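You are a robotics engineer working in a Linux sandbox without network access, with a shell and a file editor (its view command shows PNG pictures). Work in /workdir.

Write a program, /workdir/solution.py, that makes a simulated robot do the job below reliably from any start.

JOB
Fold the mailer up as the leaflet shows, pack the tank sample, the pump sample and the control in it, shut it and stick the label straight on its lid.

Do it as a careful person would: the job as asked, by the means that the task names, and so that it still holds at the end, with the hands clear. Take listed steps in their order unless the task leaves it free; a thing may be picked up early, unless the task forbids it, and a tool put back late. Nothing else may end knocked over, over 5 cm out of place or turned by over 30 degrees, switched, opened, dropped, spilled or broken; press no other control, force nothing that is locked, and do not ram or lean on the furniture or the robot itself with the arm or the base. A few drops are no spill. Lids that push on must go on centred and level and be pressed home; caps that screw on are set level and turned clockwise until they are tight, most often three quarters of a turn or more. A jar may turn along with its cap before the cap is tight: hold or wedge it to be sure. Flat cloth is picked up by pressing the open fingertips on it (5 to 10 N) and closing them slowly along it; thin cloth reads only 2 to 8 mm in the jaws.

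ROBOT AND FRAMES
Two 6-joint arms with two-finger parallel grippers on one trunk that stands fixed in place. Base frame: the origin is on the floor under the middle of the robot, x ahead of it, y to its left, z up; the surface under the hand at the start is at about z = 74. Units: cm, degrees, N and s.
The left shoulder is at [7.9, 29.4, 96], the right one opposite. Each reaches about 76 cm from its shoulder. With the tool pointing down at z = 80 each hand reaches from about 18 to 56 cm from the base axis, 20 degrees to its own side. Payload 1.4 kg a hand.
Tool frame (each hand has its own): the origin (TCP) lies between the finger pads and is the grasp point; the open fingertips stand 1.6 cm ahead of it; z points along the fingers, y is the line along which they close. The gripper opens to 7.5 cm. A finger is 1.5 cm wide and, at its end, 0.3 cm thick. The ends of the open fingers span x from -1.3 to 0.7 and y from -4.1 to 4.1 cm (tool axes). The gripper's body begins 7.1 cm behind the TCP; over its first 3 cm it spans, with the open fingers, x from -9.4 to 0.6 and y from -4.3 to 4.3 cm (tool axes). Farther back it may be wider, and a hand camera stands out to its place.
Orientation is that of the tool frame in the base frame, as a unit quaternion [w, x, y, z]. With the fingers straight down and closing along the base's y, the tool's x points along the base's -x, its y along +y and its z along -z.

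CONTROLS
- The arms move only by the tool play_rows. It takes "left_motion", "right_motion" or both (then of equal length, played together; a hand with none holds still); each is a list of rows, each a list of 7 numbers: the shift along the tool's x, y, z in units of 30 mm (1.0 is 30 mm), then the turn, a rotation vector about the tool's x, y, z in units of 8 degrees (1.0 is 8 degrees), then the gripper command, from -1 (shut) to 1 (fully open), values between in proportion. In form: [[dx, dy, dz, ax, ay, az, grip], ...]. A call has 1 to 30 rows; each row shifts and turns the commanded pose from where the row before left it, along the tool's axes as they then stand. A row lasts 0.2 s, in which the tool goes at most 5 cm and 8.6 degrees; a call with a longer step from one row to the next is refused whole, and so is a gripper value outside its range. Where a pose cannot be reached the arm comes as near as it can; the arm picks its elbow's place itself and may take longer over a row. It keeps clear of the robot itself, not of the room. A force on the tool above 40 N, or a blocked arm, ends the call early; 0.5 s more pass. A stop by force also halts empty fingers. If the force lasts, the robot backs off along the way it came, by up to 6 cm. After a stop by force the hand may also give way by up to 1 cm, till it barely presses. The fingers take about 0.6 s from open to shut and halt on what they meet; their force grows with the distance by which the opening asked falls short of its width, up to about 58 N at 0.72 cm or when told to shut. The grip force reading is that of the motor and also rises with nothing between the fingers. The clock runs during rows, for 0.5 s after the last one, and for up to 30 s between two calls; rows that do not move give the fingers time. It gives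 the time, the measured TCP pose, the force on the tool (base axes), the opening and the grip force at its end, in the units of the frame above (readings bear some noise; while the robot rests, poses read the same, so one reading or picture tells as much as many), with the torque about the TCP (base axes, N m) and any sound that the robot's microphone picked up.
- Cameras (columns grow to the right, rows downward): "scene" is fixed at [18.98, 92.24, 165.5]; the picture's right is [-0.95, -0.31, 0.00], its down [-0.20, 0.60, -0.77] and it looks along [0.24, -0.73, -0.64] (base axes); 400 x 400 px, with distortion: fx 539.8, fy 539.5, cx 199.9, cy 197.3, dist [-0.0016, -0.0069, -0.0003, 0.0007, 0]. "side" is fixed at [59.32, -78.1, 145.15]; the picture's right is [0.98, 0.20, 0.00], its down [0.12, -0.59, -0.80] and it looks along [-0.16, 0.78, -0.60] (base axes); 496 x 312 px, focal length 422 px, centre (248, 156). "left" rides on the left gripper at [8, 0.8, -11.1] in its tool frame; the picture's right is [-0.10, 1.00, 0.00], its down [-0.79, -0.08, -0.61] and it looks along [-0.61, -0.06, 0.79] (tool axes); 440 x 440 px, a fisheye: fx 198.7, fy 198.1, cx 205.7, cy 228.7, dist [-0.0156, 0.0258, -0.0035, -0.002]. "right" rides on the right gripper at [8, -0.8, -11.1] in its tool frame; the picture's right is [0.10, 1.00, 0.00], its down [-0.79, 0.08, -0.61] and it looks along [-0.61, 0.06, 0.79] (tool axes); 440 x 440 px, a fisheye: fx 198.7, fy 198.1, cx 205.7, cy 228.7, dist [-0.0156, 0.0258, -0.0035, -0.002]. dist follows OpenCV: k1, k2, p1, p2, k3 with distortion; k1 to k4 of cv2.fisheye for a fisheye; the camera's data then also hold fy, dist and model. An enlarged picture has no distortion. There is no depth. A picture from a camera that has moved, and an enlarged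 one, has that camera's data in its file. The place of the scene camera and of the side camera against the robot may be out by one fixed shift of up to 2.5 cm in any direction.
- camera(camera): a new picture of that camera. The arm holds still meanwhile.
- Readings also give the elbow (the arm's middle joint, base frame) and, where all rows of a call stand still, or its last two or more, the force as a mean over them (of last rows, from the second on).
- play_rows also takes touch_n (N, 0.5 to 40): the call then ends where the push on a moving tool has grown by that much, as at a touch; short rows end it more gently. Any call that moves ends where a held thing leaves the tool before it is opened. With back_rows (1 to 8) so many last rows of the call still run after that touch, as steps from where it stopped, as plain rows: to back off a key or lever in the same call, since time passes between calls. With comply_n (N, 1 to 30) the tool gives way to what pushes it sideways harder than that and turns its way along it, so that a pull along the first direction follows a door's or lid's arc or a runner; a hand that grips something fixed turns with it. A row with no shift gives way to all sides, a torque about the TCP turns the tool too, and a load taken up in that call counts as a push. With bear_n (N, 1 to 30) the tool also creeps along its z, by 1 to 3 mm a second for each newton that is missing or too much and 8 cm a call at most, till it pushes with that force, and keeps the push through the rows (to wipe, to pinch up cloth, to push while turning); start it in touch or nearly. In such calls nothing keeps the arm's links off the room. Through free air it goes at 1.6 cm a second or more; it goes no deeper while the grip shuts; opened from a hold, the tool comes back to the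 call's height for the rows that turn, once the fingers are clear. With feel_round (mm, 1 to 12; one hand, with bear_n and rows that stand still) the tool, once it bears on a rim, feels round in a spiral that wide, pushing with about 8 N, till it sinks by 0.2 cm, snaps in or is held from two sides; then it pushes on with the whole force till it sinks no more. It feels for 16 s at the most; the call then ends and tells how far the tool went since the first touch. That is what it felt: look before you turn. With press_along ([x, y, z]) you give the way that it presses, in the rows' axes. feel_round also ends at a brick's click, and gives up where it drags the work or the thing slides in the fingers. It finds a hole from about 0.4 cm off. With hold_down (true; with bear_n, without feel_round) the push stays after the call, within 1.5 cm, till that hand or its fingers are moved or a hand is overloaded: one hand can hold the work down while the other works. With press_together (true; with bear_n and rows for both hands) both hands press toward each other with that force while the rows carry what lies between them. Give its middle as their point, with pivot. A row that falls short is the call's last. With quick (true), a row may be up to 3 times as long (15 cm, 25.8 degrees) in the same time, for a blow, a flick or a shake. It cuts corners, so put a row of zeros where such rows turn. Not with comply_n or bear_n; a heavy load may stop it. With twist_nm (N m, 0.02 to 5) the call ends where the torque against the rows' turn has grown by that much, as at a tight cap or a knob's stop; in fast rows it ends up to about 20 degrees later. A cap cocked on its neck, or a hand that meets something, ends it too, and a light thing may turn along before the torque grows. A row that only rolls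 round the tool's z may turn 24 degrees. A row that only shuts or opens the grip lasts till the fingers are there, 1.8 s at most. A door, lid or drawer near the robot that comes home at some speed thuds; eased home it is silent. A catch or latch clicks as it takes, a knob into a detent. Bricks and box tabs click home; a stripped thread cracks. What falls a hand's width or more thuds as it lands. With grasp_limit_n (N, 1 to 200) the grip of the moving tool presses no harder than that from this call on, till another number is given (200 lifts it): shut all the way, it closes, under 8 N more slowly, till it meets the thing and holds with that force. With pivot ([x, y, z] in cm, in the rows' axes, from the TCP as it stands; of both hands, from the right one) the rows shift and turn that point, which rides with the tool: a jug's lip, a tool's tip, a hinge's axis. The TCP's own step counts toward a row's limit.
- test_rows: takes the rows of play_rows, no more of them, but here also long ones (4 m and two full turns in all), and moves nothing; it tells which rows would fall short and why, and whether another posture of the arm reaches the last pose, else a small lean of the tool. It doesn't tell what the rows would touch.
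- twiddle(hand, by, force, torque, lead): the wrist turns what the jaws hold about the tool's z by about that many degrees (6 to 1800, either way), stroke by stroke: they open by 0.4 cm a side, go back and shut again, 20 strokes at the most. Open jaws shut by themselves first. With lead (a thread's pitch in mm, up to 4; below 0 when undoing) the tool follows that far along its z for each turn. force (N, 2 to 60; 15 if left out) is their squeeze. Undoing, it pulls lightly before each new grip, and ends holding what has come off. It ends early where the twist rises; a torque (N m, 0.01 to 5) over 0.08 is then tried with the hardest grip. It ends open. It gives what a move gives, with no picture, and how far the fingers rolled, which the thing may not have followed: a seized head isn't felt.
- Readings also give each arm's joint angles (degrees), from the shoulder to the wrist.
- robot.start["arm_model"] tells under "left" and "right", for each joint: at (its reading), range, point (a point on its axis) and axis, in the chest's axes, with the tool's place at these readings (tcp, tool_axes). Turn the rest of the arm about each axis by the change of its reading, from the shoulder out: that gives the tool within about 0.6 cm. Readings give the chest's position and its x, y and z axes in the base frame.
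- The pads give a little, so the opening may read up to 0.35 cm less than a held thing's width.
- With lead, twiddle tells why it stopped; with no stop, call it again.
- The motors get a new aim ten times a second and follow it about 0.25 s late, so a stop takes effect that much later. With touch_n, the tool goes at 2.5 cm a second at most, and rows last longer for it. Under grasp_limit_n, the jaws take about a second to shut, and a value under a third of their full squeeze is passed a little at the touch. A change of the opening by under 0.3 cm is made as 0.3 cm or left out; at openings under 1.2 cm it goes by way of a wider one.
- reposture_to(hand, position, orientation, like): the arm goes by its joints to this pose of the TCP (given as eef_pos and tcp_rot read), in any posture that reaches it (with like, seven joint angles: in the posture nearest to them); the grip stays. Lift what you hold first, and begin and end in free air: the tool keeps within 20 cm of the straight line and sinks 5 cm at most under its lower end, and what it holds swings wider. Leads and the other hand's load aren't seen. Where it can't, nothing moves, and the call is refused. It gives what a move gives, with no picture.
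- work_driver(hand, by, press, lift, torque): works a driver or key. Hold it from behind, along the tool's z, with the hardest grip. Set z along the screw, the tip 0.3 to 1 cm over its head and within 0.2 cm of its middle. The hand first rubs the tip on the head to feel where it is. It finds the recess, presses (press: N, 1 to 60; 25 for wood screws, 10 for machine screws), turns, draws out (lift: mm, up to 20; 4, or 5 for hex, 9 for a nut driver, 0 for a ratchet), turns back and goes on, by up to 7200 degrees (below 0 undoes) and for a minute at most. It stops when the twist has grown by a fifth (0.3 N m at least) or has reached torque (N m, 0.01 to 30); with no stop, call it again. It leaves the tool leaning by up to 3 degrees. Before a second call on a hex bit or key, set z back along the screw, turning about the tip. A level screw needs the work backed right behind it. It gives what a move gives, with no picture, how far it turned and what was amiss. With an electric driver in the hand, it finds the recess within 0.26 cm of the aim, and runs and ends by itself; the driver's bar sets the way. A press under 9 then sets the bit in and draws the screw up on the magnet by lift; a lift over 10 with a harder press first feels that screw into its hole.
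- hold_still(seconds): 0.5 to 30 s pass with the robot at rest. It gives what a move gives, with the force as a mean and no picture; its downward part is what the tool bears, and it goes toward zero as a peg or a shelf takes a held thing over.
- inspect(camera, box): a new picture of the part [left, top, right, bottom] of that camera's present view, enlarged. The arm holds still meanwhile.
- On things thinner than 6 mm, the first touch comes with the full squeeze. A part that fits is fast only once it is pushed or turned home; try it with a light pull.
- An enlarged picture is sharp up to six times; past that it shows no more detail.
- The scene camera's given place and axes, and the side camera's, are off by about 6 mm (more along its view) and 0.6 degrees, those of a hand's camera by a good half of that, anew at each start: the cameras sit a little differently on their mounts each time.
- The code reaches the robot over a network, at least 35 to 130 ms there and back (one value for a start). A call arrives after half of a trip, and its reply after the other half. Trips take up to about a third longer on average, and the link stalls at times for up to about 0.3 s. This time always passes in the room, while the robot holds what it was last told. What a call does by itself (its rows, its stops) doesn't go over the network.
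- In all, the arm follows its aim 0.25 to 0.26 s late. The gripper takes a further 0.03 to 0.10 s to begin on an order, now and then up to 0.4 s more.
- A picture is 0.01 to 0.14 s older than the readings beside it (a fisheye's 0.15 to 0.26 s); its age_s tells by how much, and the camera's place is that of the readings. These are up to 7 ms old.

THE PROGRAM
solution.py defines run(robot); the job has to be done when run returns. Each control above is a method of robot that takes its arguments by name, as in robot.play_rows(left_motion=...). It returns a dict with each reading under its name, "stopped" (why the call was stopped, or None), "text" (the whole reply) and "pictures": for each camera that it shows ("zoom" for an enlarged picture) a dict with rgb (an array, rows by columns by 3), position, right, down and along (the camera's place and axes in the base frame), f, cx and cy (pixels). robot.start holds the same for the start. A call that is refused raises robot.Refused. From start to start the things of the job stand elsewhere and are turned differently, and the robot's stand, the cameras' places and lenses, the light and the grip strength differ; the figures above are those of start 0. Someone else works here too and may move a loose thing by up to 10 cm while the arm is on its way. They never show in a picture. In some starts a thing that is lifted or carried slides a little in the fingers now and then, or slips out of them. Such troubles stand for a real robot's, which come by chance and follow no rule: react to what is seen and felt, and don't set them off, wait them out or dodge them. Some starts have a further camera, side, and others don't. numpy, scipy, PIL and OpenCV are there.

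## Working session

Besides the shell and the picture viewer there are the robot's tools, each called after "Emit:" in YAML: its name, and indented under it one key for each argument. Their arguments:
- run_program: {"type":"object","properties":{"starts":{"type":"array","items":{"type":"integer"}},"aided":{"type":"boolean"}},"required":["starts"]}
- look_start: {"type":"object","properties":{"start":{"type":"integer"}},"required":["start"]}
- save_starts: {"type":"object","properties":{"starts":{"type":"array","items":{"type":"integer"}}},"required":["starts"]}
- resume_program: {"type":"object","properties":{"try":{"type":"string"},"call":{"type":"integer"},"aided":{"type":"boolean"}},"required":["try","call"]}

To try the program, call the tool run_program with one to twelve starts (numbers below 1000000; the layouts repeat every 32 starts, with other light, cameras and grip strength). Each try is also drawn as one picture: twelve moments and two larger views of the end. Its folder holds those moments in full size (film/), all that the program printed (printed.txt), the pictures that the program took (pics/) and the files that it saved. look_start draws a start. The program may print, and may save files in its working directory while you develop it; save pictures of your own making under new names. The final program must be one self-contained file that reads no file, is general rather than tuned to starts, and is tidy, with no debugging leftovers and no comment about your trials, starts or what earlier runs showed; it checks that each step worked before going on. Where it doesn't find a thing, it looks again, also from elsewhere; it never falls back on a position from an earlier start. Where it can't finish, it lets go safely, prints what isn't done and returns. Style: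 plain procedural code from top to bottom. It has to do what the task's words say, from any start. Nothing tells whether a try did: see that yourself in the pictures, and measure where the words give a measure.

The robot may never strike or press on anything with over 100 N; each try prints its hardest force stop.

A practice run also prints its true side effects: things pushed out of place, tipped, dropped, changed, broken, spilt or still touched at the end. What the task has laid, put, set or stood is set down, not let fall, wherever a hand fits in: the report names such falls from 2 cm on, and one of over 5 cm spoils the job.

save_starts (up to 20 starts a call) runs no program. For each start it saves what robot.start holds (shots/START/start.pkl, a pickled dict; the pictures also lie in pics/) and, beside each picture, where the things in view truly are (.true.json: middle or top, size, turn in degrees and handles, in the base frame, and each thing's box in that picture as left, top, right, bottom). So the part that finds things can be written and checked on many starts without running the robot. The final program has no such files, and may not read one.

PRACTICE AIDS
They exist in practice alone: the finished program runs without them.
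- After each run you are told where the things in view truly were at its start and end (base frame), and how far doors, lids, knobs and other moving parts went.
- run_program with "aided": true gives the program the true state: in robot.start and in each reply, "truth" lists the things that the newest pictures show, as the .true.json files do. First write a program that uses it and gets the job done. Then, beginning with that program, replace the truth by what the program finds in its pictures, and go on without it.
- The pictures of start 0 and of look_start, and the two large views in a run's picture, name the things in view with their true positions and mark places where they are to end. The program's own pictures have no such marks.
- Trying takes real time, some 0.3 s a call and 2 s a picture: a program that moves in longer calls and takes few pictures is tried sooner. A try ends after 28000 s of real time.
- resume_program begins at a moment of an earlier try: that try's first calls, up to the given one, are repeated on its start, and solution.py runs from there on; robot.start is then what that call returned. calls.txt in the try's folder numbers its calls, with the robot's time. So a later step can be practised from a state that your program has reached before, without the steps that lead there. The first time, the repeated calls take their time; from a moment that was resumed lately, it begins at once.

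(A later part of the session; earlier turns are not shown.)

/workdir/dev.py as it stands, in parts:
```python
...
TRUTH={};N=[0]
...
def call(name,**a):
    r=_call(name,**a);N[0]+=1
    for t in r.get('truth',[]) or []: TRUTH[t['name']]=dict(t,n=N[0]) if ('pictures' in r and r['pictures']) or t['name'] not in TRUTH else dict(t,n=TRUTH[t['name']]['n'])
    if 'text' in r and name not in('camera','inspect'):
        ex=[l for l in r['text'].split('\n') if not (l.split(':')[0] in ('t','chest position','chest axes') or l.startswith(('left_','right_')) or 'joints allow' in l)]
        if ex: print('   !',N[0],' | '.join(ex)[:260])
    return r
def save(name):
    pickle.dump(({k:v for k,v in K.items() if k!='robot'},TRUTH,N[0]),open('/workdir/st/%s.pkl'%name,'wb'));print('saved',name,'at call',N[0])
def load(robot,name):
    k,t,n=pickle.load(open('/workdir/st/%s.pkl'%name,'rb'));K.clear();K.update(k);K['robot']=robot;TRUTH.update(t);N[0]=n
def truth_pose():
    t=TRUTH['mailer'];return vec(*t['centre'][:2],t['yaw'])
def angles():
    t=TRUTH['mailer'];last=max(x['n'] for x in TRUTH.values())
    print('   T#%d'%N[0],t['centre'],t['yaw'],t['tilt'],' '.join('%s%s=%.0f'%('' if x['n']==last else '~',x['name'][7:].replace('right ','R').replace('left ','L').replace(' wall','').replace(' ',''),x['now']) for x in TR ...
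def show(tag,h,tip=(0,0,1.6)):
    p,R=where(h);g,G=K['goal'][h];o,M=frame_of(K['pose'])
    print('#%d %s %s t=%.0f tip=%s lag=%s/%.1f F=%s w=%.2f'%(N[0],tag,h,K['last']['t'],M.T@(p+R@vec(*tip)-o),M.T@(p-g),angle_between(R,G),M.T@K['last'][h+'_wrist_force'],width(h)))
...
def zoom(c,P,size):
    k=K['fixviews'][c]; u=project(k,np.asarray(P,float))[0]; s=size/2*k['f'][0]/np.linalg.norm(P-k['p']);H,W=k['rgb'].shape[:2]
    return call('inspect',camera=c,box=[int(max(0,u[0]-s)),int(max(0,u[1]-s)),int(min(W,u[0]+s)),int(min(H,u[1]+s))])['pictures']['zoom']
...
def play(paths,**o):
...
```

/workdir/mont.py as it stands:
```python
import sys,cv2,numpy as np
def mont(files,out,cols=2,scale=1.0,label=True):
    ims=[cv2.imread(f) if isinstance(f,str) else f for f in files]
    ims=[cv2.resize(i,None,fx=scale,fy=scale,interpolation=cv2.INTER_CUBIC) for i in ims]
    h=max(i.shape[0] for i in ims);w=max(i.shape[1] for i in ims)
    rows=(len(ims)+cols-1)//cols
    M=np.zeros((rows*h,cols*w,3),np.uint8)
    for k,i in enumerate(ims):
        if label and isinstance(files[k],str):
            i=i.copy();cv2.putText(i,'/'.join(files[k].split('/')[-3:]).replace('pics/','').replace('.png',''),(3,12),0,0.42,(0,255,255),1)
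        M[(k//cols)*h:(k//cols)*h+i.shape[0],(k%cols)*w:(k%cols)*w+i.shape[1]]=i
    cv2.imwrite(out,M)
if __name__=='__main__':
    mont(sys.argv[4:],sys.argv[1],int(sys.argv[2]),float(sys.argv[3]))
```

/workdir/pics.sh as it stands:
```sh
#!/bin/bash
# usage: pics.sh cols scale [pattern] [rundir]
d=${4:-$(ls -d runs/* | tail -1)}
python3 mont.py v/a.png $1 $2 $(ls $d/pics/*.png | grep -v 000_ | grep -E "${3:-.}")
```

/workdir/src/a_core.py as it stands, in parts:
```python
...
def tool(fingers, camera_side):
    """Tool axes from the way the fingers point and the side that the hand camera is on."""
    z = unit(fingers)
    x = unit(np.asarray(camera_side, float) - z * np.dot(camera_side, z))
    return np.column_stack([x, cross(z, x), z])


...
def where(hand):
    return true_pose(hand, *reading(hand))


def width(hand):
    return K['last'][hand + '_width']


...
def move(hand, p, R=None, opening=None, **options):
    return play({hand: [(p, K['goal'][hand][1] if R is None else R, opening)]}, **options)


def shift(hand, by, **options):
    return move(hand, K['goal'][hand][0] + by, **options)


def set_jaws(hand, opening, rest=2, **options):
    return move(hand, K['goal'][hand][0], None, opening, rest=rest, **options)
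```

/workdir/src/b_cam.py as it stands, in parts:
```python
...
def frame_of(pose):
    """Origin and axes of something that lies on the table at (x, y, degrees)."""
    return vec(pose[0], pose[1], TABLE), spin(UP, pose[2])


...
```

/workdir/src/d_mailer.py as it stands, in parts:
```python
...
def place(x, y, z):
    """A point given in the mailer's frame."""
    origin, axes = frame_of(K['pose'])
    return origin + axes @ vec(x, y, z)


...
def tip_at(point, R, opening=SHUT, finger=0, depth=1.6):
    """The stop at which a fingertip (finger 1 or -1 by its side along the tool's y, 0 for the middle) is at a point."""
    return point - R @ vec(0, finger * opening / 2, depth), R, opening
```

Emit:
resume_program:
  try: "013_start29"
  call: 29
  aided: true

```text
start 29: the program ran to its end; ended at 64 s after 18 calls; force stops 1, the hardest at 40 N; side effects: none; picture: runs/017_start29/film.png
truly, at the start (base frame, cm): mailer middle [39.6, -6.9, 74.1], turned -90.0 degrees; tank sample middle [58.1, 24.5, 75.7], turned -67.0 degrees; mailer inside top [40.0, -6.9, 74.3], turned -90.0 degrees; pump sample middle [47.1, 17.0, 75.7], turned -46.0 degrees; control middle [58.3, 9.7, 75.7], turned 124.0 degrees; label middle [48.1, -35.8, 81.5], turned -74.0 degrees; mailer right outer wall middle [39.6, -18.6, 74.1], turned to -0.0 degrees (shut 90.0, open 0.0); mailer right front ear middle [31.7, -17.6, 74.1], turned to -0.0 degrees (shut 90.0, open 0.0); mailer right wall top middle [39.6, -21.9, 74.1], turned to -0.0 degrees (shut 90.0, open 0.0); red lead middle [38.4, 56.0, 74.2]; mailer right inner wall middle [39.6, -25.0, 74.1], turned to -0.0 degrees (shut 90.0, open 0.0); white lead middle [38.4, 44.0, 74.2]; mailer front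 wall middle [31.6, -6.9, 74.1], turned to 0.0 degrees (shut 90.0, open 0.0); mailer right back ear middle [47.5, -17.6, 74.1], turned to 0.0 degrees (shut 90.0, open 0.0); mailer back wall middle [47.7, -6.9, 74.1], turned to -0.0 degrees (shut 90.0, open 0.0); red plug middle [50.4, 53.8, 74.6], turned -90.0 degrees
truly, at the end (base frame, cm): mailer middle [41.8, -6.1, 74.2], turned -91.0 degrees; tank sample middle [58.1, 24.5, 75.7], turned -67.0 degrees; mailer inside top [42.2, -6.1, 74.3], turned -91.0 degrees; pump sample middle [47.1, 17.0, 75.7], turned -46.0 degrees; control middle [58.3, 9.7, 75.7], turned 124.0 degrees; label middle [48.1, -35.8, 81.5], turned -74.0 degrees; mailer front wall middle [33.8, -5.9, 74.2], turned to 0.4 degrees (shut 90.0, open 0.0); mailer right front ear middle [33.8, -16.7, 74.2], turned to 0.6 degrees (shut 90.0, open 0.0); mailer right outer wall middle [41.6, -17.8, 74.2], turned to 0.3 degrees (shut 90.0, open 0.0); mailer left front ear middle [34.1, 4.8, 74.2], turned to 0.5 degrees (shut 90.0, open 0.0); mailer right wall top middle [41.6, -21.1, 74.2], turned to 0.1 degrees (shut 90.0, open 0.0); mailer back wall middle [49.9, -6.2, 74.2], turned to -0.1 degrees (shut 90.0, open 0.0); mailer left outer wall middle [42.0, 5.7, 74.2], turned to 0.1 degrees (shut 90.0, open 0.0); mailer right back ear middle [49.6, -17.0, 74.2], turned to 0.0 degrees (shut 90.0, open 0.0); mailer right inner wall middle [41.5, -24.2, 74.2], turned to 0.0 degrees (shut 90.0, open 0.0); mailer left wall top middle [42.1, 8.9, 74.2], turned to -0.1 degrees (shut 90.0, open 0.0)
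truly, parts that move: mailer right outer wall turns from 90 (shut) to 0 (open) degrees: -0 at the start, -0 to 0.6 on the way, 0.3 at the end; mailer right front ear turns from 90 (shut) to 0 (open) degrees: -0 at the start, -0 to 0.6 on the way, 0.6 at the end; mailer right wall top turns from 90 (shut) to 0 (open) degrees: -0 at the start, -0 to 0.1 on the way, 0.1 at the end; mailer right inner wall turns from 90 (shut) to 0 (open) degrees: -0 at the start, -0 to -0 on the way, 0 at the end; mailer front wall turns from 90 (shut) to 0 (open) degrees: 0 at the start, 0 to 10.1 on the way, 0.4 at the end; mailer right back ear turns from 90 (shut) to 0 (open) degrees: 0 at the start, 0 to 0 on the way, 0 at the end; mailer back wall turns from 90 (shut) to 0 (open) degrees: -0 at the start, -0.1 to -0 on the way, -0.1 at the end; mailer left front ear turns from 90 (shut) to 0 (open) degrees: -0 at the start, -0 to 0.5 on the way, 0.5 at the end
#30 hover in right t=46 tip=[ 3.33 -3.93  1.33] lag=[-0.19 -0.03  0.32]/0.7 F=[ 2.11 -3.29  1.  ] w=7.49
#30 hover out right t=46 tip=[  3.27 -11.41   0.98] lag=[-0.19 -0.03  0.32]/0.7 F=[ 2.11 -3.29  1.  ] w=7.49
#31 press in right t=47 tip=[ 3.31 -3.93  0.3 ] lag=[-0.2  -0.03  1.3 ]/0.5 F=[ 2.6  -1.69  9.3 ] w=7.49
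#31 press out right t=47 tip=[  3.28 -11.42  -0.04] lag=[-0.2  -0.03  1.3 ]/0.5 F=[ 2.6  -1.69  9.3 ] w=7.49
#33 squeeze in right t=54 tip=[ 3.33 -4.4   0.22] lag=[-0.18 -0.1   1.25]/0.3 F=[ 2.01 -3.49  9.2 ] w=6.70
#33 squeeze out right t=54 tip=[  3.3  -11.1   -0.05] lag=[-0.18 -0.1   1.25]/0.3 F=[ 2.01 -3.49  9.2 ] w=6.70
4.6
   T#34 [39.5, -6.9, 74.1] -90.0 0 
#35 arc5 in right t=55 tip=[ 3.33 -4.44  0.2 ] lag=[-0.18 -0.15  1.15]/1.1 F=[ 0.11 -1.9   9.3 ] w=6.67
#35 arc5 out right t=55 tip=[  3.32 -11.11   0.37] lag=[-0.18 -0.15  1.15]/1.1 F=[ 0.11 -1.9   9.3 ] w=6.67
   T#36 [39.5, -6.9, 74.1] -90.0 0 front=4
#37 arc10 in right t=56 tip=[ 3.33 -4.42  0.21] lag=[-0.18 -0.13  1.19]/0.7 F=[ 0.71 -2.7   7.8 ] w=6.67
#37 arc10 out right t=56 tip=[  3.31 -11.04   1.  ] lag=[-0.18 -0.13  1.19]/0.7 F=[ 0.71 -2.7   7.8 ] w=6.67
   T#38 [39.5, -6.9, 74.1] -90.0 0 front=10
#39 arc20 in right t=58 tip=[ 3.3  -4.93  0.33] lag=[-0.2   0.14  1.07]/0.8 F=[ 1.21 -4.9   6.8 ] w=5.02
#39 arc20 out right t=58 tip=[ 3.3  -9.74  1.77] lag=[-0.2   0.14  1.07]/0.8 F=[ 1.21 -4.9   6.8 ] w=5.02
   T#40 [39.2, -6.9, 74.1] -90.0 0 
#41 arc30 in right t=60 tip=[ 3.26 -5.9   0.5 ] lag=[-0.22  0.2   0.56]/1.1 F=[ 2.01 -3.69  2.8 ] w=2.57
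#41 arc30 out right t=60 tip=[ 3.27 -8.2   1.65] lag=[-0.22  0.2   0.56]/1.1 F=[ 2.01 -3.69  2.8 ] w=2.57
   T#42 [38.8, -7.0, 74.2] -91.0 0 
#43 arc45 in right t=62 tip=[ 3.3  -6.41  0.94] lag=[-0.19  0.33 -0.28]/1.3 F=[ 4.72 -6.99  0.9 ] w=0.00
#43 arc45 out right t=62 tip=[ 3.3  -6.41  0.94] lag=[-0.19  0.33 -0.28]/1.3 F=[ 4.72 -6.99  0.9 ] w=0.00
   T#44 [38.7, -7.0, 74.2] -91.0 0 
   ! 45 stops so far: 1, the hardest at 40 N | stopped in row 1 (right hand): the force on the tool passed its limit at 40 N (the readings are from after the stop); the commanded pose is now the measured one
   ! 46 right hand out of reach, approached as far as the arm can: row 2 (row 2: joint 4 at its end (1 is at the shoulder); short by 1.1 cm and 0.0 degrees) | stops so far: 1, the hardest at 40 N
   T#47 [41.8, -6.1, 74.2] -91.0 0 
saved poke at call 47
```

```bash
cd /workdir && cat > solution.py <<'E'
import sys; sys.path.insert(0,'/workdir')
from dev import *
def run(robot):
    load(robot,'cal396')
    h='right';X=3.5
    def RR(al): return tool(way(0,sin(al),-cos(al)),way(1,0,0))
    f=1 if RR(0)[:,1]@way(0,1,0)>0 else -1   # inner finger
    def sh(t):
        w=width(h);show(t+' in',h,(0,f*w/2,1.6));p,R=where(h);o,M=frame_of(K['pose']);print('      out',M.T@(p+R@vec(0,-f*w/2,1.6)-o),K['last'][h+'_gripper_force'],M.T@K['last'][h+'_moment'])
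    yi=-3.9;w=7.5
    play({h:[tip_at(place(X,yi,6),RR(3.5),w,f),tip_at(place(X,yi,1),RR(3.5),w,f)]},rest=1)
    play({h:[tip_at(place(X,yi,-2.5),RR(3.5),w,f)]},speed=0.5,rest=1);sh('press')
    set_jaws(h,0.0,rest=3,grasp_limit_n=8);sh('squeeze');zoom('side',place(4,-8,2),22);angles()
    w=width(h);p,R=K['goal'][h];piv=p+R@vec(0,f*w/2,1.6)
    for a in (15,25,35,45):
        R=RR(2.5-a);o=piv-R@vec(0,f*w/2,1.6)
        play({h:[(o,R,None)]},turning=4)
        sh('arc%d'%a);zoom('side',place(4,-8,2),22);angles()
    set_jaws(h,width(h)+0.6,grasp_limit_n=200);shift(h,vec(0,0,8));zoom('side',place(4,-8,2),22);angles()
    call('hold_still',seconds=10);zoom('side',place(4,-8,2),22);angles()
    save('poke')
E
echo
```

```text
(no output)
```

Emit:
resume_program:
  try: "013_start29"
  call: 29
  aided: true

```text
start 29: the program ran to its end; ended at 74 s after 17 calls; force stops 0; side effects: none; picture: runs/018_start29/film.png
truly, at the start (base frame, cm): mailer middle [39.6, -6.9, 74.1], turned -90.0 degrees; tank sample middle [58.1, 24.5, 75.7], turned -67.0 degrees; mailer inside top [40.0, -6.9, 74.3], turned -90.0 degrees; pump sample middle [47.1, 17.0, 75.7], turned -46.0 degrees; control middle [58.3, 9.7, 75.7], turned 124.0 degrees; label middle [48.1, -35.8, 81.5], turned -74.0 degrees; mailer right outer wall middle [39.6, -18.6, 74.1], turned to -0.0 degrees (shut 90.0, open 0.0); mailer right front ear middle [31.7, -17.6, 74.1], turned to -0.0 degrees (shut 90.0, open 0.0); mailer right wall top middle [39.6, -21.9, 74.1], turned to -0.0 degrees (shut 90.0, open 0.0); red lead middle [38.4, 56.0, 74.2]; mailer right inner wall middle [39.6, -25.0, 74.1], turned to -0.0 degrees (shut 90.0, open 0.0); white lead middle [38.4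, 44.0, 74.2]; mailer front wall middle [31.6, -6.9, 74.1], turned to 0.0 degrees (shut 90.0, open 0.0); mailer right back ear middle [47.5, -17.6, 74.1], turned to 0.0 degrees (shut 90.0, open 0.0); mailer back wall middle [47.7, -6.9, 74.1], turned to -0.0 degrees (shut 90.0, open 0.0); red plug middle [50.4, 53.8, 74.6], turned -90.0 degrees
truly, at the end (base frame, cm): mailer middle [39.0, -6.7, 74.2], turned -91.0 degrees; tank sample middle [58.1, 24.5, 75.7], turned -67.0 degrees; mailer inside top [39.4, -6.7, 74.3], turned -91.0 degrees; pump sample middle [47.1, 17.0, 75.7], turned -46.0 degrees; control middle [58.3, 9.7, 75.7], turned 124.0 degrees; label middle [48.1, -35.8, 81.5], turned -74.0 degrees; mailer front wall middle [31.0, -6.6, 74.4], turned to 4.9 degrees (shut 90.0, open 0.0); mailer right front ear middle [30.9, -17.4, 74.4], turned to 0.3 degrees (shut 90.0, open 0.0); mailer right outer wall middle [38.8, -18.5, 74.2], turned to 0.7 degrees (shut 90.0, open 0.0); mailer back wall middle [47.1, -6.9, 74.2], turned to -0.5 degrees (shut 90.0, open 0.0); mailer right wall top middle [38.8, -21.7, 74.3], turned to -0.0 degrees (shut 90.0, open 0.0); mailer left front ear middle [31.3, 4.1, 74.4], turned to 0.1 degrees (shut 90.0, open 0.0); mailer right back ear middle [46.8, -17.6, 74.2], turned to 0.0 degrees (shut 90.0, open 0.0); mailer left outer wall middle [39.2, 5.0, 74.2], turned to 0.5 degrees (shut 90.0, open 0.0); mailer right inner wall middle [38.7, -24.9, 74.3], turned to -0.0 degrees (shut 90.0, open 0.0); mailer left back ear middle [47.1, 3.9, 74.2], turned to 0.0 degrees (shut 90.0, open 0.0)
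truly, parts that move: mailer right outer wall turns from 90 (shut) to 0 (open) degrees: -0 at the start, -0 to 0.7 on the way, 0.7 at the end; mailer right front ear turns from 90 (shut) to 0 (open) degrees: -0 at the start, -0 to 0.3 on the way, 0.3 at the end; mailer right wall top turns from 90 (shut) to 0 (open) degrees: -0 at the start, -0 to -0 on the way, -0 at the end; mailer right inner wall turns from 90 (shut) to 0 (open) degrees: -0 at the start, -0 to -0 on the way, -0 at the end; mailer front wall turns from 90 (shut) to 0 (open) degrees: 0 at the start, 0 to 15.6 on the way, 4.9 at the end; mailer right back ear turns from 90 (shut) to 0 (open) degrees: 0 at the start, 0 to 0 on the way, 0 at the end; mailer back wall turns from 90 (shut) to 0 (open) degrees: -0 at the start, -1.1 to -0 on the way, -0.5 at the end; mailer left front ear turns from 90 (shut) to 0 (open) degrees: -0 at the start, -0 to 0.1 on the way, 0.1 at the end
#31 press in right t=48 tip=[ 3.35 -3.94  0.23] lag=[-0.17 -0.04  2.75]/0.4 F=[ 2.71 -2.99 21.1 ] w=7.49
      out [  3.3  -11.42  -0.2 ] 0.0 [-0.89 -0.08 -0.06]
#32 squeeze in right t=54 tip=[ 3.4  -4.98  0.1 ] lag=[-0.12 -0.41  2.69]/1.1 F=[-1.19 -3.4  20.3 ] w=6.20
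      out [  3.39 -11.18  -0.18] 7.2 [-0.44 -0.06 -0.01]
   T#33 [39.4, -6.9, 74.2] -90.0 0 
#34 arc15 in right t=56 tip=[ 3.38 -5.2   0.09] lag=[-0.16 -0.48  2.6 ]/1.0 F=[-0.18 -5.1  14.7 ] w=5.87
      out [  3.34 -10.93   1.38] 5.6 [ 0.53 -0.05  0.08]
   T#35 [39.4, -6.9, 74.1] -90.0 0 front=16
#36 arc25 in right t=58 tip=[ 3.27 -5.77  0.21] lag=[-0.25 -0.2   2.34]/0.8 F=[ 1.61 -4.8  11.5 ] w=4.03
      out [ 3.22 -9.48  1.78] 0.0 [ 0.07 -0.05  0.  ]
   T#37 [39.4, -6.8, 74.2] -90.0 0 front=6
#38 arc35 in right t=60 tip=[ 3.24 -6.51  0.4 ] lag=[-0.26 -0.08  1.74]/0.5 F=[ 2.72 -5.59  6.7 ] w=1.75
      out [ 3.23 -7.98  1.34] 0.0 [ 0.08 -0.04  0.04]
   T#39 [38.8, -6.8, 74.2] -90.0 0 front=5
#40 arc45 in right t=61 tip=[ 3.31 -7.07  0.51] lag=[-0.18 -0.24  0.95]/0.5 F=[ 0.81 -2.2   3.1 ] w=0.00
      out [ 3.31 -7.07  0.51] 8.8 [0.22 0.23 0.04]
   T#41 [38.5, -6.9, 74.2] -91.0 0 front=4
   ! 43 right hand out of reach, approached as far as the arm can: row 2 (row 2: joint 4 at its end (1 is at the shoulder); short by 2.2 cm and 0.0 degrees)
   T#44 [39.0, -6.7, 74.2] -91.0 0 front=5
   T#46 [39.0, -6.7, 74.2] -91.0 0 front=5
saved poke at call 46
```

```bash
cd /workdir && cat > solution.py <<'E'
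import sys; sys.path.insert(0,'/workdir')
from dev import *
def run(robot):
    load(robot,'cal396')
    h='right';X=3.5
    def RR(al): return tool(way(0,sin(al),-cos(al)),way(1,0,0))
    f=1 if RR(0)[:,1]@way(0,1,0)>0 else -1   # inner finger
    def sh(t):
        w=width(h);show(t+' in',h,(0,f*w/2,1.6));p,R=where(h);o,M=frame_of(K['pose']);print('      out',M.T@(p+R@vec(0,-f*w/2,1.6)-o),K['last'][h+'_gripper_force'],M.T@K['last'][h+'_moment'])
    yi=-3.8;w=7.5
    play({h:[tip_at(place(X,yi,6),RR(1.2),w,f),tip_at(place(X,yi,1),RR(1.2),w,f)]},rest=1)
    play({h:[tip_at(place(X,yi,-2.2),RR(1.2),w,f)]},speed=0.5,rest=1);sh('press')
    set_jaws(h,0.0,rest=1,grasp_limit_n=8);sh('squeeze')
    w=width(h);p,R=K['goal'][h];piv=p+R@vec(0,f*w/2,1.6)
    for a in (15,25,35):
        R=RR(-a);o=piv-R@vec(0,f*w/2,1.6)
        play({h:[(o,R,None)]},turning=4)
        sh('arc%d'%a);zoom('side',place(4,-8,2),22);angles()
    shift(h,vec(0,0,1.8),speed=1);sh('unload')
    set_jaws(h,7.5,grasp_limit_n=200);sh('open');shift(h,vec(-2,0,6));zoom('side',place(4,-8,2),22);angles()
    save('poke')
E
echo
```

```text
(no output)
```

Emit:
resume_program:
  try: "013_start29"
  call: 29
  aided: true

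```text
start 29: the program ran to its end; ended at 63 s after 13 calls; force stops 0; side effects: none; picture: runs/019_start29/film.png
truly, at the start (base frame, cm): mailer middle [39.6, -6.9, 74.1], turned -90.0 degrees; tank sample middle [58.1, 24.5, 75.7], turned -67.0 degrees; mailer inside top [40.0, -6.9, 74.3], turned -90.0 degrees; pump sample middle [47.1, 17.0, 75.7], turned -46.0 degrees; control middle [58.3, 9.7, 75.7], turned 124.0 degrees; label middle [48.1, -35.8, 81.5], turned -74.0 degrees; mailer right outer wall middle [39.6, -18.6, 74.1], turned to -0.0 degrees (shut 90.0, open 0.0); mailer right front ear middle [31.7, -17.6, 74.1], turned to -0.0 degrees (shut 90.0, open 0.0); mailer right wall top middle [39.6, -21.9, 74.1], turned to -0.0 degrees (shut 90.0, open 0.0); red lead middle [38.4, 56.0, 74.2]; mailer right inner wall middle [39.6, -25.0, 74.1], turned to -0.0 degrees (shut 90.0, open 0.0); white lead middle [38.4, 44.0, 74.2]; mailer front wall middle [31.6, -6.9, 74.1], turned to 0.0 degrees (shut 90.0, open 0.0); mailer right back ear middle [47.5, -17.6, 74.1], turned to 0.0 degrees (shut 90.0, open 0.0); mailer back wall middle [47.7, -6.9, 74.1], turned to -0.0 degrees (shut 90.0, open 0.0); red plug middle [50.4, 53.8, 74.6], turned -90.0 degrees
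truly, at the end (base frame, cm): mailer middle [38.6, -7.2, 74.2], turned -90.0 degrees; tank sample middle [58.1, 24.5, 75.7], turned -67.0 degrees; mailer inside top [39.0, -7.2, 74.3], turned -90.0 degrees; pump sample middle [47.1, 17.0, 75.7], turned -46.0 degrees; control middle [58.3, 9.7, 75.7], turned 124.0 degrees; label middle [48.1, -35.8, 81.5], turned -74.0 degrees; mailer front wall middle [30.5, -7.2, 74.2], turned to 0.3 degrees (shut 90.0, open 0.0); mailer right front ear middle [30.6, -17.9, 74.2], turned to 0.0 degrees (shut 90.0, open 0.0); mailer right outer wall middle [38.5, -19.0, 74.2], turned to 0.1 degrees (shut 90.0, open 0.0); mailer right wall top middle [38.4, -22.2, 74.2], turned to -0.0 degrees (shut 90.0, open 0.0); mailer left front ear middle [30.7, 3.6, 74.2], turned to 0.0 degrees (shut 90.0, open 0.0); mailer back wall middle [46.6, -7.3, 74.2], turned to -0.0 degrees (shut 90.0, open 0.0); mailer left outer wall middle [38.7, 4.5, 74.2], turned to 0.0 degrees (shut 90.0, open 0.0); mailer right inner wall middle [38.4, -25.3, 74.2], turned to -0.0 degrees (shut 90.0, open 0.0); mailer right back ear middle [46.4, -18.0, 74.2], turned to 0.0 degrees (shut 90.0, open 0.0); mailer left wall top middle [38.7, 7.8, 74.2], turned to -0.0 degrees (shut 90.0, open 0.0)
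truly, parts that move: mailer right outer wall turns from 90 (shut) to 0 (open) degrees: -0 at the start, -0 to 0.1 on the way, 0.1 at the end; mailer right front ear turns from 90 (shut) to 0 (open) degrees: -0 at the start, -0 to -0 on the way, 0 at the end; mailer right wall top turns from 90 (shut) to 0 (open) degrees: -0 at the start, -0 to -0 on the way, -0 at the end; mailer right inner wall turns from 90 (shut) to 0 (open) degrees: -0 at the start, -0 to -0 on the way, -0 at the end; mailer front wall turns from 90 (shut) to 0 (open) degrees: 0 at the start, 0 to 0.3 on the way, 0.3 at the end; mailer right back ear turns from 90 (shut) to 0 (open) degrees: 0 at the start, 0 to 0 on the way, 0 at the end; mailer back wall turns from 90 (shut) to 0 (open) degrees: -0 at the start, -0 to -0 on the way, -0 at the end; mailer left front ear turns from 90 (shut) to 0 (open) degrees: -0 at the start, -0 to -0 on the way, 0 at the end
#31 press in right t=48 tip=[ 3.32 -3.87  0.09] lag=[-0.2  -0.07  2.24]/0.8 F=[ 1.62 -5.7  16.6 ] w=7.46
      out [  3.29 -11.32  -0.16] 0.0 [ 0.39 -0.04 -0.02]
#32 squeeze in right t=54 tip=[ 3.29 -3.99  0.09] lag=[-0.22  0.01  2.25]/0.9 F=[-0.49 -4.2  15.4 ] w=7.06
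      out [  3.28 -11.04  -0.15] 7.3 [ 0.05 -0.04 -0.05]
#33 arc15 in right t=56 tip=[ 3.13 -4.53  0.18] lag=[-0.38  0.47  2.06]/1.4 F=[-4.    1.59 10.7 ] w=4.92
      out [ 3.12 -9.31  1.34] 0.1 [ 0.15 -0.13  0.04]
   T#34 [39.4, -6.8, 74.1] -90.0 0 
#35 arc25 in right t=57 tip=[ 3.17 -5.15  0.3 ] lag=[-0.31  0.64  1.62]/1.8 F=[ 1.61 -3.9   7.7 ] w=3.00
      out [ 3.18 -7.91  1.48] 0.0 [ 0.13 -0.08 -0.02]
   T#36 [38.9, -6.8, 74.1] -90.0 0 
#37 arc35 in right t=59 tip=[ 3.28 -6.81  0.52] lag=[-0.21  0.09  0.7 ]/0.5 F=[ 4.22 -6.79  1.5 ] w=0.00
      out [ 3.28 -6.81  0.52] 0.0 [ 0.05 -0.02 -0.06]
   T#38 [38.2, -7.1, 74.2] -91.0 0 
#39 unload in right t=60 tip=[ 3.56 -7.07  1.22] lag=[ 0.05 -0.15 -0.4 ]/0.4 F=[ 0.7 -1.4  0. ] w=0.00
      out [ 3.56 -7.07  1.22] 0.2 [ 0.06  0.04 -0.01]
#40 open in right t=62 tip=[ 3.82 -5.4   0.52] lag=[ 0.21 -1.33  1.16]/3.8 F=[-1.3  0.1  2.5] w=7.46
      out [  3.61 -11.24   5.16] 0.0 [-0.08  0.05 -0.03]
   T#42 [38.6, -7.2, 74.2] -90.0 0 
saved poke at call 42
```

```bash
cd /workdir && cat > solution.py <<'E'
import sys; sys.path.insert(0,'/workdir')
from dev import *
def run(robot):
    load(robot,'cal396')
    h='right';X=3.5
    def RR(al): return tool(way(0,sin(al),-cos(al)),way(1,0,0))
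    f=1 if RR(0)[:,1]@way(0,1,0)>0 else -1   # inner finger
    def sh(t):
        w=width(h);p,R=where(h);o,M=frame_of(K['pose']);print(t,'t=%.0f'%K['last']['t'],'in',M.T@(p+R@vec(0,f*w/2,1.6)-o),'out',M.T@(p+R@vec(0,-f*w/2,1.6)-o),w,K['last'][h+'_gripper_force'],M.T@K['last'][h+'_wrist_force'],M.T@K['last'][h+'_moment'],TRUTH['mailer front wall']['now'],TRUTH['mailer']['centre'])
    def z(): return call('inspect',camera=h,box=[190,140,290,240])
    yi=-3.8;w=7.5
    play({h:[tip_at(place(X,yi,6),RR(1.2),w,f),tip_at(place(X,yi,1),RR(1.2),w,f)]},rest=1)
    play({h:[tip_at(place(X,yi,-2.2),RR(1.2),w,f)]},speed=0.5,rest=1);sh('press')
    set_jaws(h,0.0,rest=1,grasp_limit_n=10);sh('squeeze')
    w=width(h);p,R=K['goal'][h];piv=p+R@vec(0,f*w/2,1.6)
    for a in (0,1.5,3,6,10,15,20,25,30,35):
        R=RR(-a);o=piv-R@vec(0,f*w/2,1.6)
        play({h:[(o,R,None)]},turning=1.5 if a>6 else 0.75)
        call('inspect',camera=h,box=[215,130,305,220]);sh('arc%d'%a)
        if width(h)<5.5:break
    save('poke')
E
echo
```

```text
(no output)
```

Emit:
resume_program:
  try: "013_start29"
  call: 29
  aided: true

```text
start 29: the program ran to its end; ended at 62 s after 15 calls; force stops 0; side effects: lab box is still touched; picture: runs/020_start29/film.png
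truly, at the start (base frame, cm): mailer middle [39.6, -6.9, 74.1], turned -90.0 degrees; tank sample middle [58.1, 24.5, 75.7], turned -67.0 degrees; mailer inside top [40.0, -6.9, 74.3], turned -90.0 degrees; pump sample middle [47.1, 17.0, 75.7], turned -46.0 degrees; control middle [58.3, 9.7, 75.7], turned 124.0 degrees; label middle [48.1, -35.8, 81.5], turned -74.0 degrees; mailer right outer wall middle [39.6, -18.6, 74.1], turned to -0.0 degrees (shut 90.0, open 0.0); mailer right front ear middle [31.7, -17.6, 74.1], turned to -0.0 degrees (shut 90.0, open 0.0); mailer right wall top middle [39.6, -21.9, 74.1], turned to -0.0 degrees (shut 90.0, open 0.0); red lead middle [38.4, 56.0, 74.2]; mailer right inner wall middle [39.6, -25.0, 74.1], turned to -0.0 degrees (shut 90.0, open 0.0); white lead middle [38.4, 44.0, 74.2]; mailer front wall middle [31.6, -6.9, 74.1], turned to 0.0 degrees (shut 90.0, open 0.0); mailer right back ear middle [47.5, -17.6, 74.1], turned to 0.0 degrees (shut 90.0, open 0.0); mailer back wall middle [47.7, -6.9, 74.1], turned to -0.0 degrees (shut 90.0, open 0.0); red plug middle [50.4, 53.8, 74.6], turned -90.0 degrees
truly, at the end (base frame, cm): mailer middle [39.4, -6.8, 74.1], turned -90.0 degrees; tank sample middle [58.1, 24.5, 75.7], turned -67.0 degrees; mailer inside top [39.8, -6.8, 74.3], turned -90.0 degrees; pump sample middle [47.1, 17.0, 75.7], turned -46.0 degrees; control middle [58.3, 9.7, 75.7], turned 124.0 degrees; label middle [48.1, -35.8, 81.5], turned -74.0 degrees; mailer front wall middle [31.4, -6.8, 74.2], turned to 1.5 degrees (shut 90.0, open 0.0); mailer right front ear middle [31.5, -17.6, 74.2], turned to 0.0 degrees (shut 90.0, open 0.0); mailer right outer wall middle [39.4, -18.6, 74.2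], turned to 0.0 degrees (shut 90.0, open 0.0); mailer right wall top middle [39.4, -21.8, 74.2], turned to -0.0 degrees (shut 90.0, open 0.0); mailer left front ear middle [31.5, 3.9, 74.2], turned to 0.0 degrees (shut 90.0, open 0.0); mailer back wall middle [47.5, -6.8, 74.2], turned to -0.0 degrees (shut 90.0, open 0.0); mailer right back ear middle [47.3, -17.6, 74.2], turned to 0.0 degrees (shut 90.0, open 0.0); mailer left outer wall middle [39.4, 4.9, 74.2], turned to 0.1 degrees (shut 90.0, open 0.0); mailer right inner wall middle [39.4, -25.0, 74.2], turned to -0.0 degrees (shut 90.0, open 0.0); mailer left wall top middle [39.4, 8.2, 74.2], turned to -0.0 degrees (shut 90.0, open 0.0)
truly, parts that move: mailer right outer wall turns from 90 (shut) to 0 (open) degrees: -0 at the start, -0 to 0.1 on the way, 0 at the end; mailer right front ear turns from 90 (shut) to 0 (open) degrees: -0 at the start, -0 to -0 on the way, 0 at the end; mailer right wall top turns from 90 (shut) to 0 (open) degrees: -0 at the start, -0 to -0 on the way, -0 at the end; mailer right inner wall turns from 90 (shut) to 0 (open) degrees: -0 at the start, -0 to -0 on the way, -0 at the end; mailer front wall turns from 90 (shut) to 0 (open) degrees: 0 at the start, 0 to 13.3 on the way, 1.5 at the end; mailer right back ear turns from 90 (shut) to 0 (open) degrees: 0 at the start, 0 to 0 on the way, 0 at the end; mailer back wall turns from 90 (shut) to 0 (open) degrees: -0 at the start, -0 to -0 on the way, -0 at the end; mailer left front ear turns from 90 (shut) to 0 (open) degrees: -0 at the start, -0 to -0 on the way, 0 at the end
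press t=48 in [ 3.32 -3.79  0.11] out [  3.31 -11.25  -0.16] 7.46 0.0 [ 2.21 -4.79 16.6 ] [ 0.05  0.   -0.02] 0.0 [39.6, -6.9, 74.1]
squeeze t=54 in [ 3.29 -4.08  0.09] out [  3.3  -11.    -0.17] 6.93 9.9 [ 1.31 -4.7  16.9 ] [ 0.19 -0.05  0.01] 0.1 [39.6, -6.9, 74.1]
arc0 t=55 in [ 3.29 -4.08  0.07] out [  3.31 -11.01  -0.09] 6.93 9.3 [ 3.32 -7.89 16.9 ] [ 0.45 -0.01  0.07] 1.0 [39.6, -6.9, 74.1]
arc1 t=56 in [ 3.29 -4.08  0.09] out [  3.3  -10.98   0.1 ] 6.9 9.4 [ 1.42 -6.8  14.6 ] [ 0.44 -0.12  0.04] 2.6 [39.6, -6.9, 74.1]
arc3 t=57 in [ 3.28 -4.09  0.05] out [  3.3  -10.99   0.25] 6.9 9.4 [ 0.32 -5.8  14.8 ] [ 0.45 -0.11  0.03] 4.5 [39.6, -6.9, 74.1]
arc6 t=59 in [ 3.3  -4.07  0.08] out [  3.3  -10.95   0.66] 6.9 8.3 [-0.09 -4.7  13.2 ] [ 0.43 -0.11  0.02] 8.2 [39.6, -6.9, 74.1]
arc10 t=60 in [ 3.28 -4.08  0.08] out [  3.29 -10.85   1.15] 6.86 6.9 [ 1.72 -5.49 13.4 ] [ 0.6  -0.01  0.06] 13.3 [39.6, -6.9, 74.1]
arc15 t=62 in [ 3.14 -4.72  0.17] out [ 3.14 -9.33  1.32] 4.75 0.0 [-1.3  0.6  9.5] [ 0.14 -0.13 -0.08] 1.5 [39.4, -6.8, 74.2]
saved poke at call 44
```

```bash
cd /workdir && ./pics.sh 5 0.6 zoom
```

```text
(no output)
```

View /workdir/v/a.png

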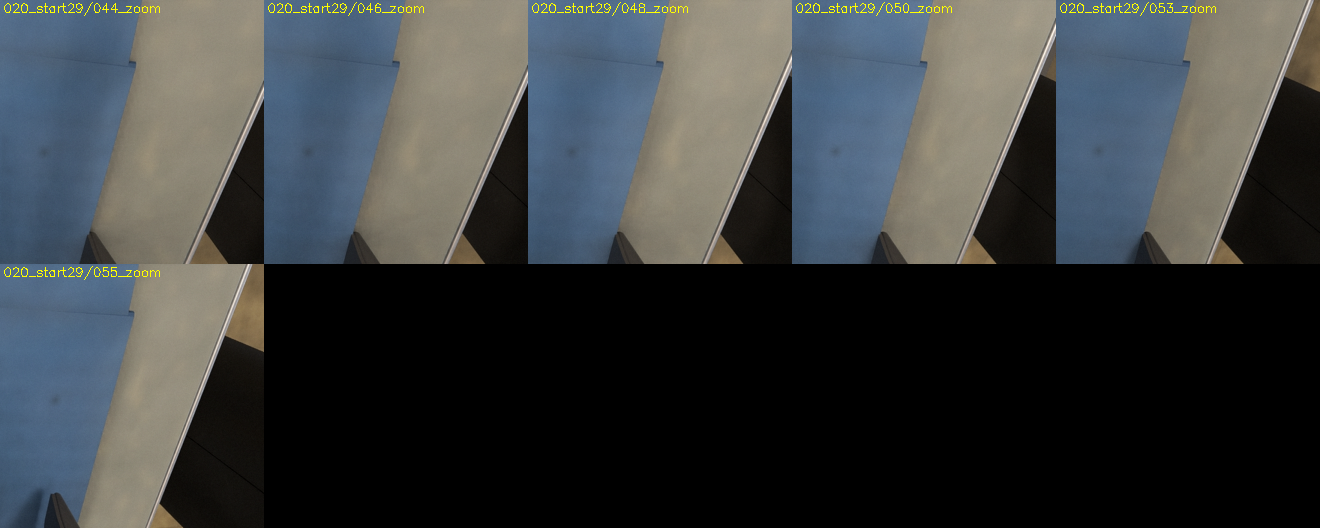

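```bash
cd /workdir && python3 - <<'E'
s=open('solution.py').read()
s=s.replace("for a in (0,1.5,3,6,10,15,20,25,30,35):","for k,a in enumerate((1,6,10,14,18,22,26,30,34,38)):")
s=s.replace("turning=1.5 if a>6 else 0.75)","turning=2 if a>3 else 0.75,grasp_limit_n=12+0.1*k)")
s=s.replace("call('inspect',camera=h,box=[215,130,305,220]);","(a in (18,38)) and call('inspect',camera=h,box=[215,130,305,220]);")
open('solution.py','w').write(s)
E
```

```text
(no output)
```

Emit:
resume_program:
  try: "013_start29"
  call: 29
  aided: true

```text
start 29: the program ran to its end; ended at 60 s after 7 calls; force stops 0; side effects: lab box is still touched; picture: runs/021_start29/film.png
truly, at the start (base frame, cm): mailer middle [39.6, -6.9, 74.1], turned -90.0 degrees; tank sample middle [58.1, 24.5, 75.7], turned -67.0 degrees; mailer inside top [40.0, -6.9, 74.3], turned -90.0 degrees; pump sample middle [47.1, 17.0, 75.7], turned -46.0 degrees; control middle [58.3, 9.7, 75.7], turned 124.0 degrees; label middle [48.1, -35.8, 81.5], turned -74.0 degrees; mailer right outer wall middle [39.6, -18.6, 74.1], turned to -0.0 degrees (shut 90.0, open 0.0); mailer right front ear middle [31.7, -17.6, 74.1], turned to -0.0 degrees (shut 90.0, open 0.0); mailer right wall top middle [39.6, -21.9, 74.1], turned to -0.0 degrees (shut 90.0, open 0.0); red lead middle [38.4, 56.0, 74.2]; mailer right inner wall middle [39.6, -25.0, 74.1], turned to -0.0 degrees (shut 90.0, open 0.0); white lead middle [38.4, 44.0, 74.2]; mailer front wall middle [31.6, -6.9, 74.1], turned to 0.0 degrees (shut 90.0, open 0.0); mailer right back ear middle [47.5, -17.6, 74.1], turned to 0.0 degrees (shut 90.0, open 0.0); mailer back wall middle [47.7, -6.9, 74.1], turned to -0.0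 degrees (shut 90.0, open 0.0); red plug middle [50.4, 53.8, 74.6], turned -90.0 degrees
truly, at the end (base frame, cm): mailer middle [39.5, -6.9, 74.1], turned -90.0 degrees; tank sample middle [58.1, 24.5, 75.7], turned -67.0 degrees; mailer inside top [39.9, -6.9, 74.3], turned -90.0 degrees; pump sample middle [47.1, 17.0, 75.7], turned -46.0 degrees; control middle [58.3, 9.7, 75.7], turned 124.0 degrees; label middle [48.1, -35.8, 81.5], turned -74.0 degrees; mailer front wall middle [31.5, -6.9, 74.3], turned to 2.2 degrees (shut 90.0, open 0.0); mailer right front ear middle [31.6, -17.6, 74.3], turned to 0.0 degrees (shut 90.0, open 0.0); mailer right outer wall middle [39.5, -18.6, 74.2], turned to 0.1 degrees (shut 90.0, open 0.0); mailer right wall top middle [39.5, -21.8, 74.2], turned to -0.0 degrees (shut 90.0, open 0.0); mailer left front ear middle [31.6, 3.9, 74.3], turned to 0.0 degrees (shut 90.0, open 0.0); mailer back wall middle [47.6, -6.9, 74.2], turned to -0.0 degrees (shut 90.0, open 0.0); mailer left outer wall middle [39.5, 4.9, 74.2], turned to 0.1 degrees (shut 90.0, open 0.0); mailer right back ear middle [47.4, -17.6, 74.2], turned to 0.0 degrees (shut 90.0, open 0.0); mailer right inner wall middle [39.5, -25.0, 74.2], turned to -0.0 degrees (shut 90.0, open 0.0); mailer left wall top middle [39.5, 8.1, 74.2], turned to -0.0 degrees (shut 90.0, open 0.0)
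truly, parts that move: mailer right outer wall turns from 90 (shut) to 0 (open) degrees: -0 at the start, -0 to 0.1 on the way, 0.1 at the end; mailer right front ear turns from 90 (shut) to 0 (open) degrees: -0 at the start, -0 to -0 on the way, 0 at the end; mailer right wall top turns from 90 (shut) to 0 (open) degrees: -0 at the start, -0 to -0 on the way, -0 at the end; mailer right inner wall turns from 90 (shut) to 0 (open) degrees: -0 at the start, -0 to -0 on the way, -0 at the end; mailer front wall turns from 90 (shut) to 0 (open) degrees: 0 at the start, 0 to 13.6 on the way, 2.2 at the end; mailer right back ear turns from 90 (shut) to 0 (open) degrees: 0 at the start, 0 to 0 on the way, 0 at the end; mailer back wall turns from 90 (shut) to 0 (open) degrees: -0 at the start, -0 to -0 on the way, -0 at the end; mailer left front ear turns from 90 (shut) to 0 (open) degrees: -0 at the start, -0 to -0 on the way, 0 at the end
press t=48 in [ 3.32 -3.79  0.11] out [  3.31 -11.25  -0.16] 7.46 0.0 [ 2.21 -4.79 16.6 ] [ 0.05  0.   -0.02] 0.0 [39.6, -6.9, 74.1]
squeeze t=54 in [ 3.29 -4.08  0.09] out [  3.3  -11.    -0.17] 6.93 9.9 [ 1.31 -4.7  16.9 ] [ 0.19 -0.05  0.01] 0.1 [39.6, -6.9, 74.1]
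arc1 t=55 in [ 3.3  -4.08  0.07] out [  3.31 -10.98  -0.02] 6.9 9.1 [-0.28 -6.4  16.3 ] [ 0.52 -0.13  0.04] 1.6 [39.6, -6.9, 74.1]
arc6 t=56 in [ 3.29 -4.08  0.09] out [  3.3  -10.96   0.67] 6.9 8.0 [ 0.52 -5.5  14.2 ] [ 0.48 -0.12 -0.02] 8.3 [39.6, -6.9, 74.1]
arc10 t=58 in [ 3.26 -4.18  0.15] out [  3.25 -10.83   1.22] 6.73 7.9 [-3.4   0.09 12.4 ] [ 0.42 -0.15  0.07] 13.6 [39.6, -6.9, 74.1]
arc14 t=60 in [ 3.18 -4.65  0.17] out [ 3.17 -9.63  1.33] 5.12 0.0 [ 2.72 -5.79 11.5 ] [ 0.23 -0.09  0.02] 2.2 [39.5, -6.9, 74.1]
saved poke at call 36
```

```bash
cd /workdir && cat > solution.py <<'E'
import sys; sys.path.insert(0,'/workdir')
from dev import *
def run(robot):
    load(robot,'cal396')
    h='right';X=3.5
    P0=K['pose'].copy();T0=truth_pose()
    def RR(al): return tool(way(0,sin(al),-cos(al)),way(1,0,0))
    f=1 if RR(0)[:,1]@way(0,1,0)>0 else -1   # inner finger
    def sh(t):
        w=width(h);p,R=where(h);o,M=frame_of(K['pose']);print(t,'t=%.0f'%K['last']['t'],'in',M.T@(p+R@vec(0,f*w/2,1.6)-o),'out',M.T@(p+R@vec(0,-f*w/2,1.6)-o),w,K['last'][h+'_gripper_force'],M.T@K['last'][h+'_wrist_force'],M.T@K['last'][h+'_moment'],TRUTH['mailer front wall']['now'],TRUTH['mailer']['centre'])
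    for k in range(4):
        yi=-3.8;w=7.5
        play({h:[tip_at(place(X,yi,6),RR(1.2),w,f),tip_at(place(X,yi,1),RR(1.2),w,f)]},rest=1)
        play({h:[tip_at(place(X,yi,-2.6),RR(1.2),w,f)]},speed=0.8)
        set_jaws(h,0.0,rest=0,grasp_limit_n=8);sh('squeeze')
        w=width(h);p,R=K['goal'][h];piv=p+R@vec(0,f*w/2,1.6)
        for a in (2,14,22,30):
            R=RR(-a);o=piv-R@vec(0,f*w/2,1.6)
            play({h:[(o,R,None)]},turning=2 if a>3 else 1)
            if a>3: zoom('side',place(4,-8,2),22);sh('arc%d'%a)
            if K['last'][h+'_gripper_force']<0.5:break
        shift(h,vec(0,0,2.6),opening=width(h)+0.5,speed=1.3,grasp_limit_n=200)
        move(h,*tip_at(place(X,yi,6),RR(1.2),7.5,f));zoom('side',place(4,-8,2),22);sh('rest')
        K['pose']=P0+truth_pose()-T0
    save('poke')
E
echo
```

```text
(no output)
```

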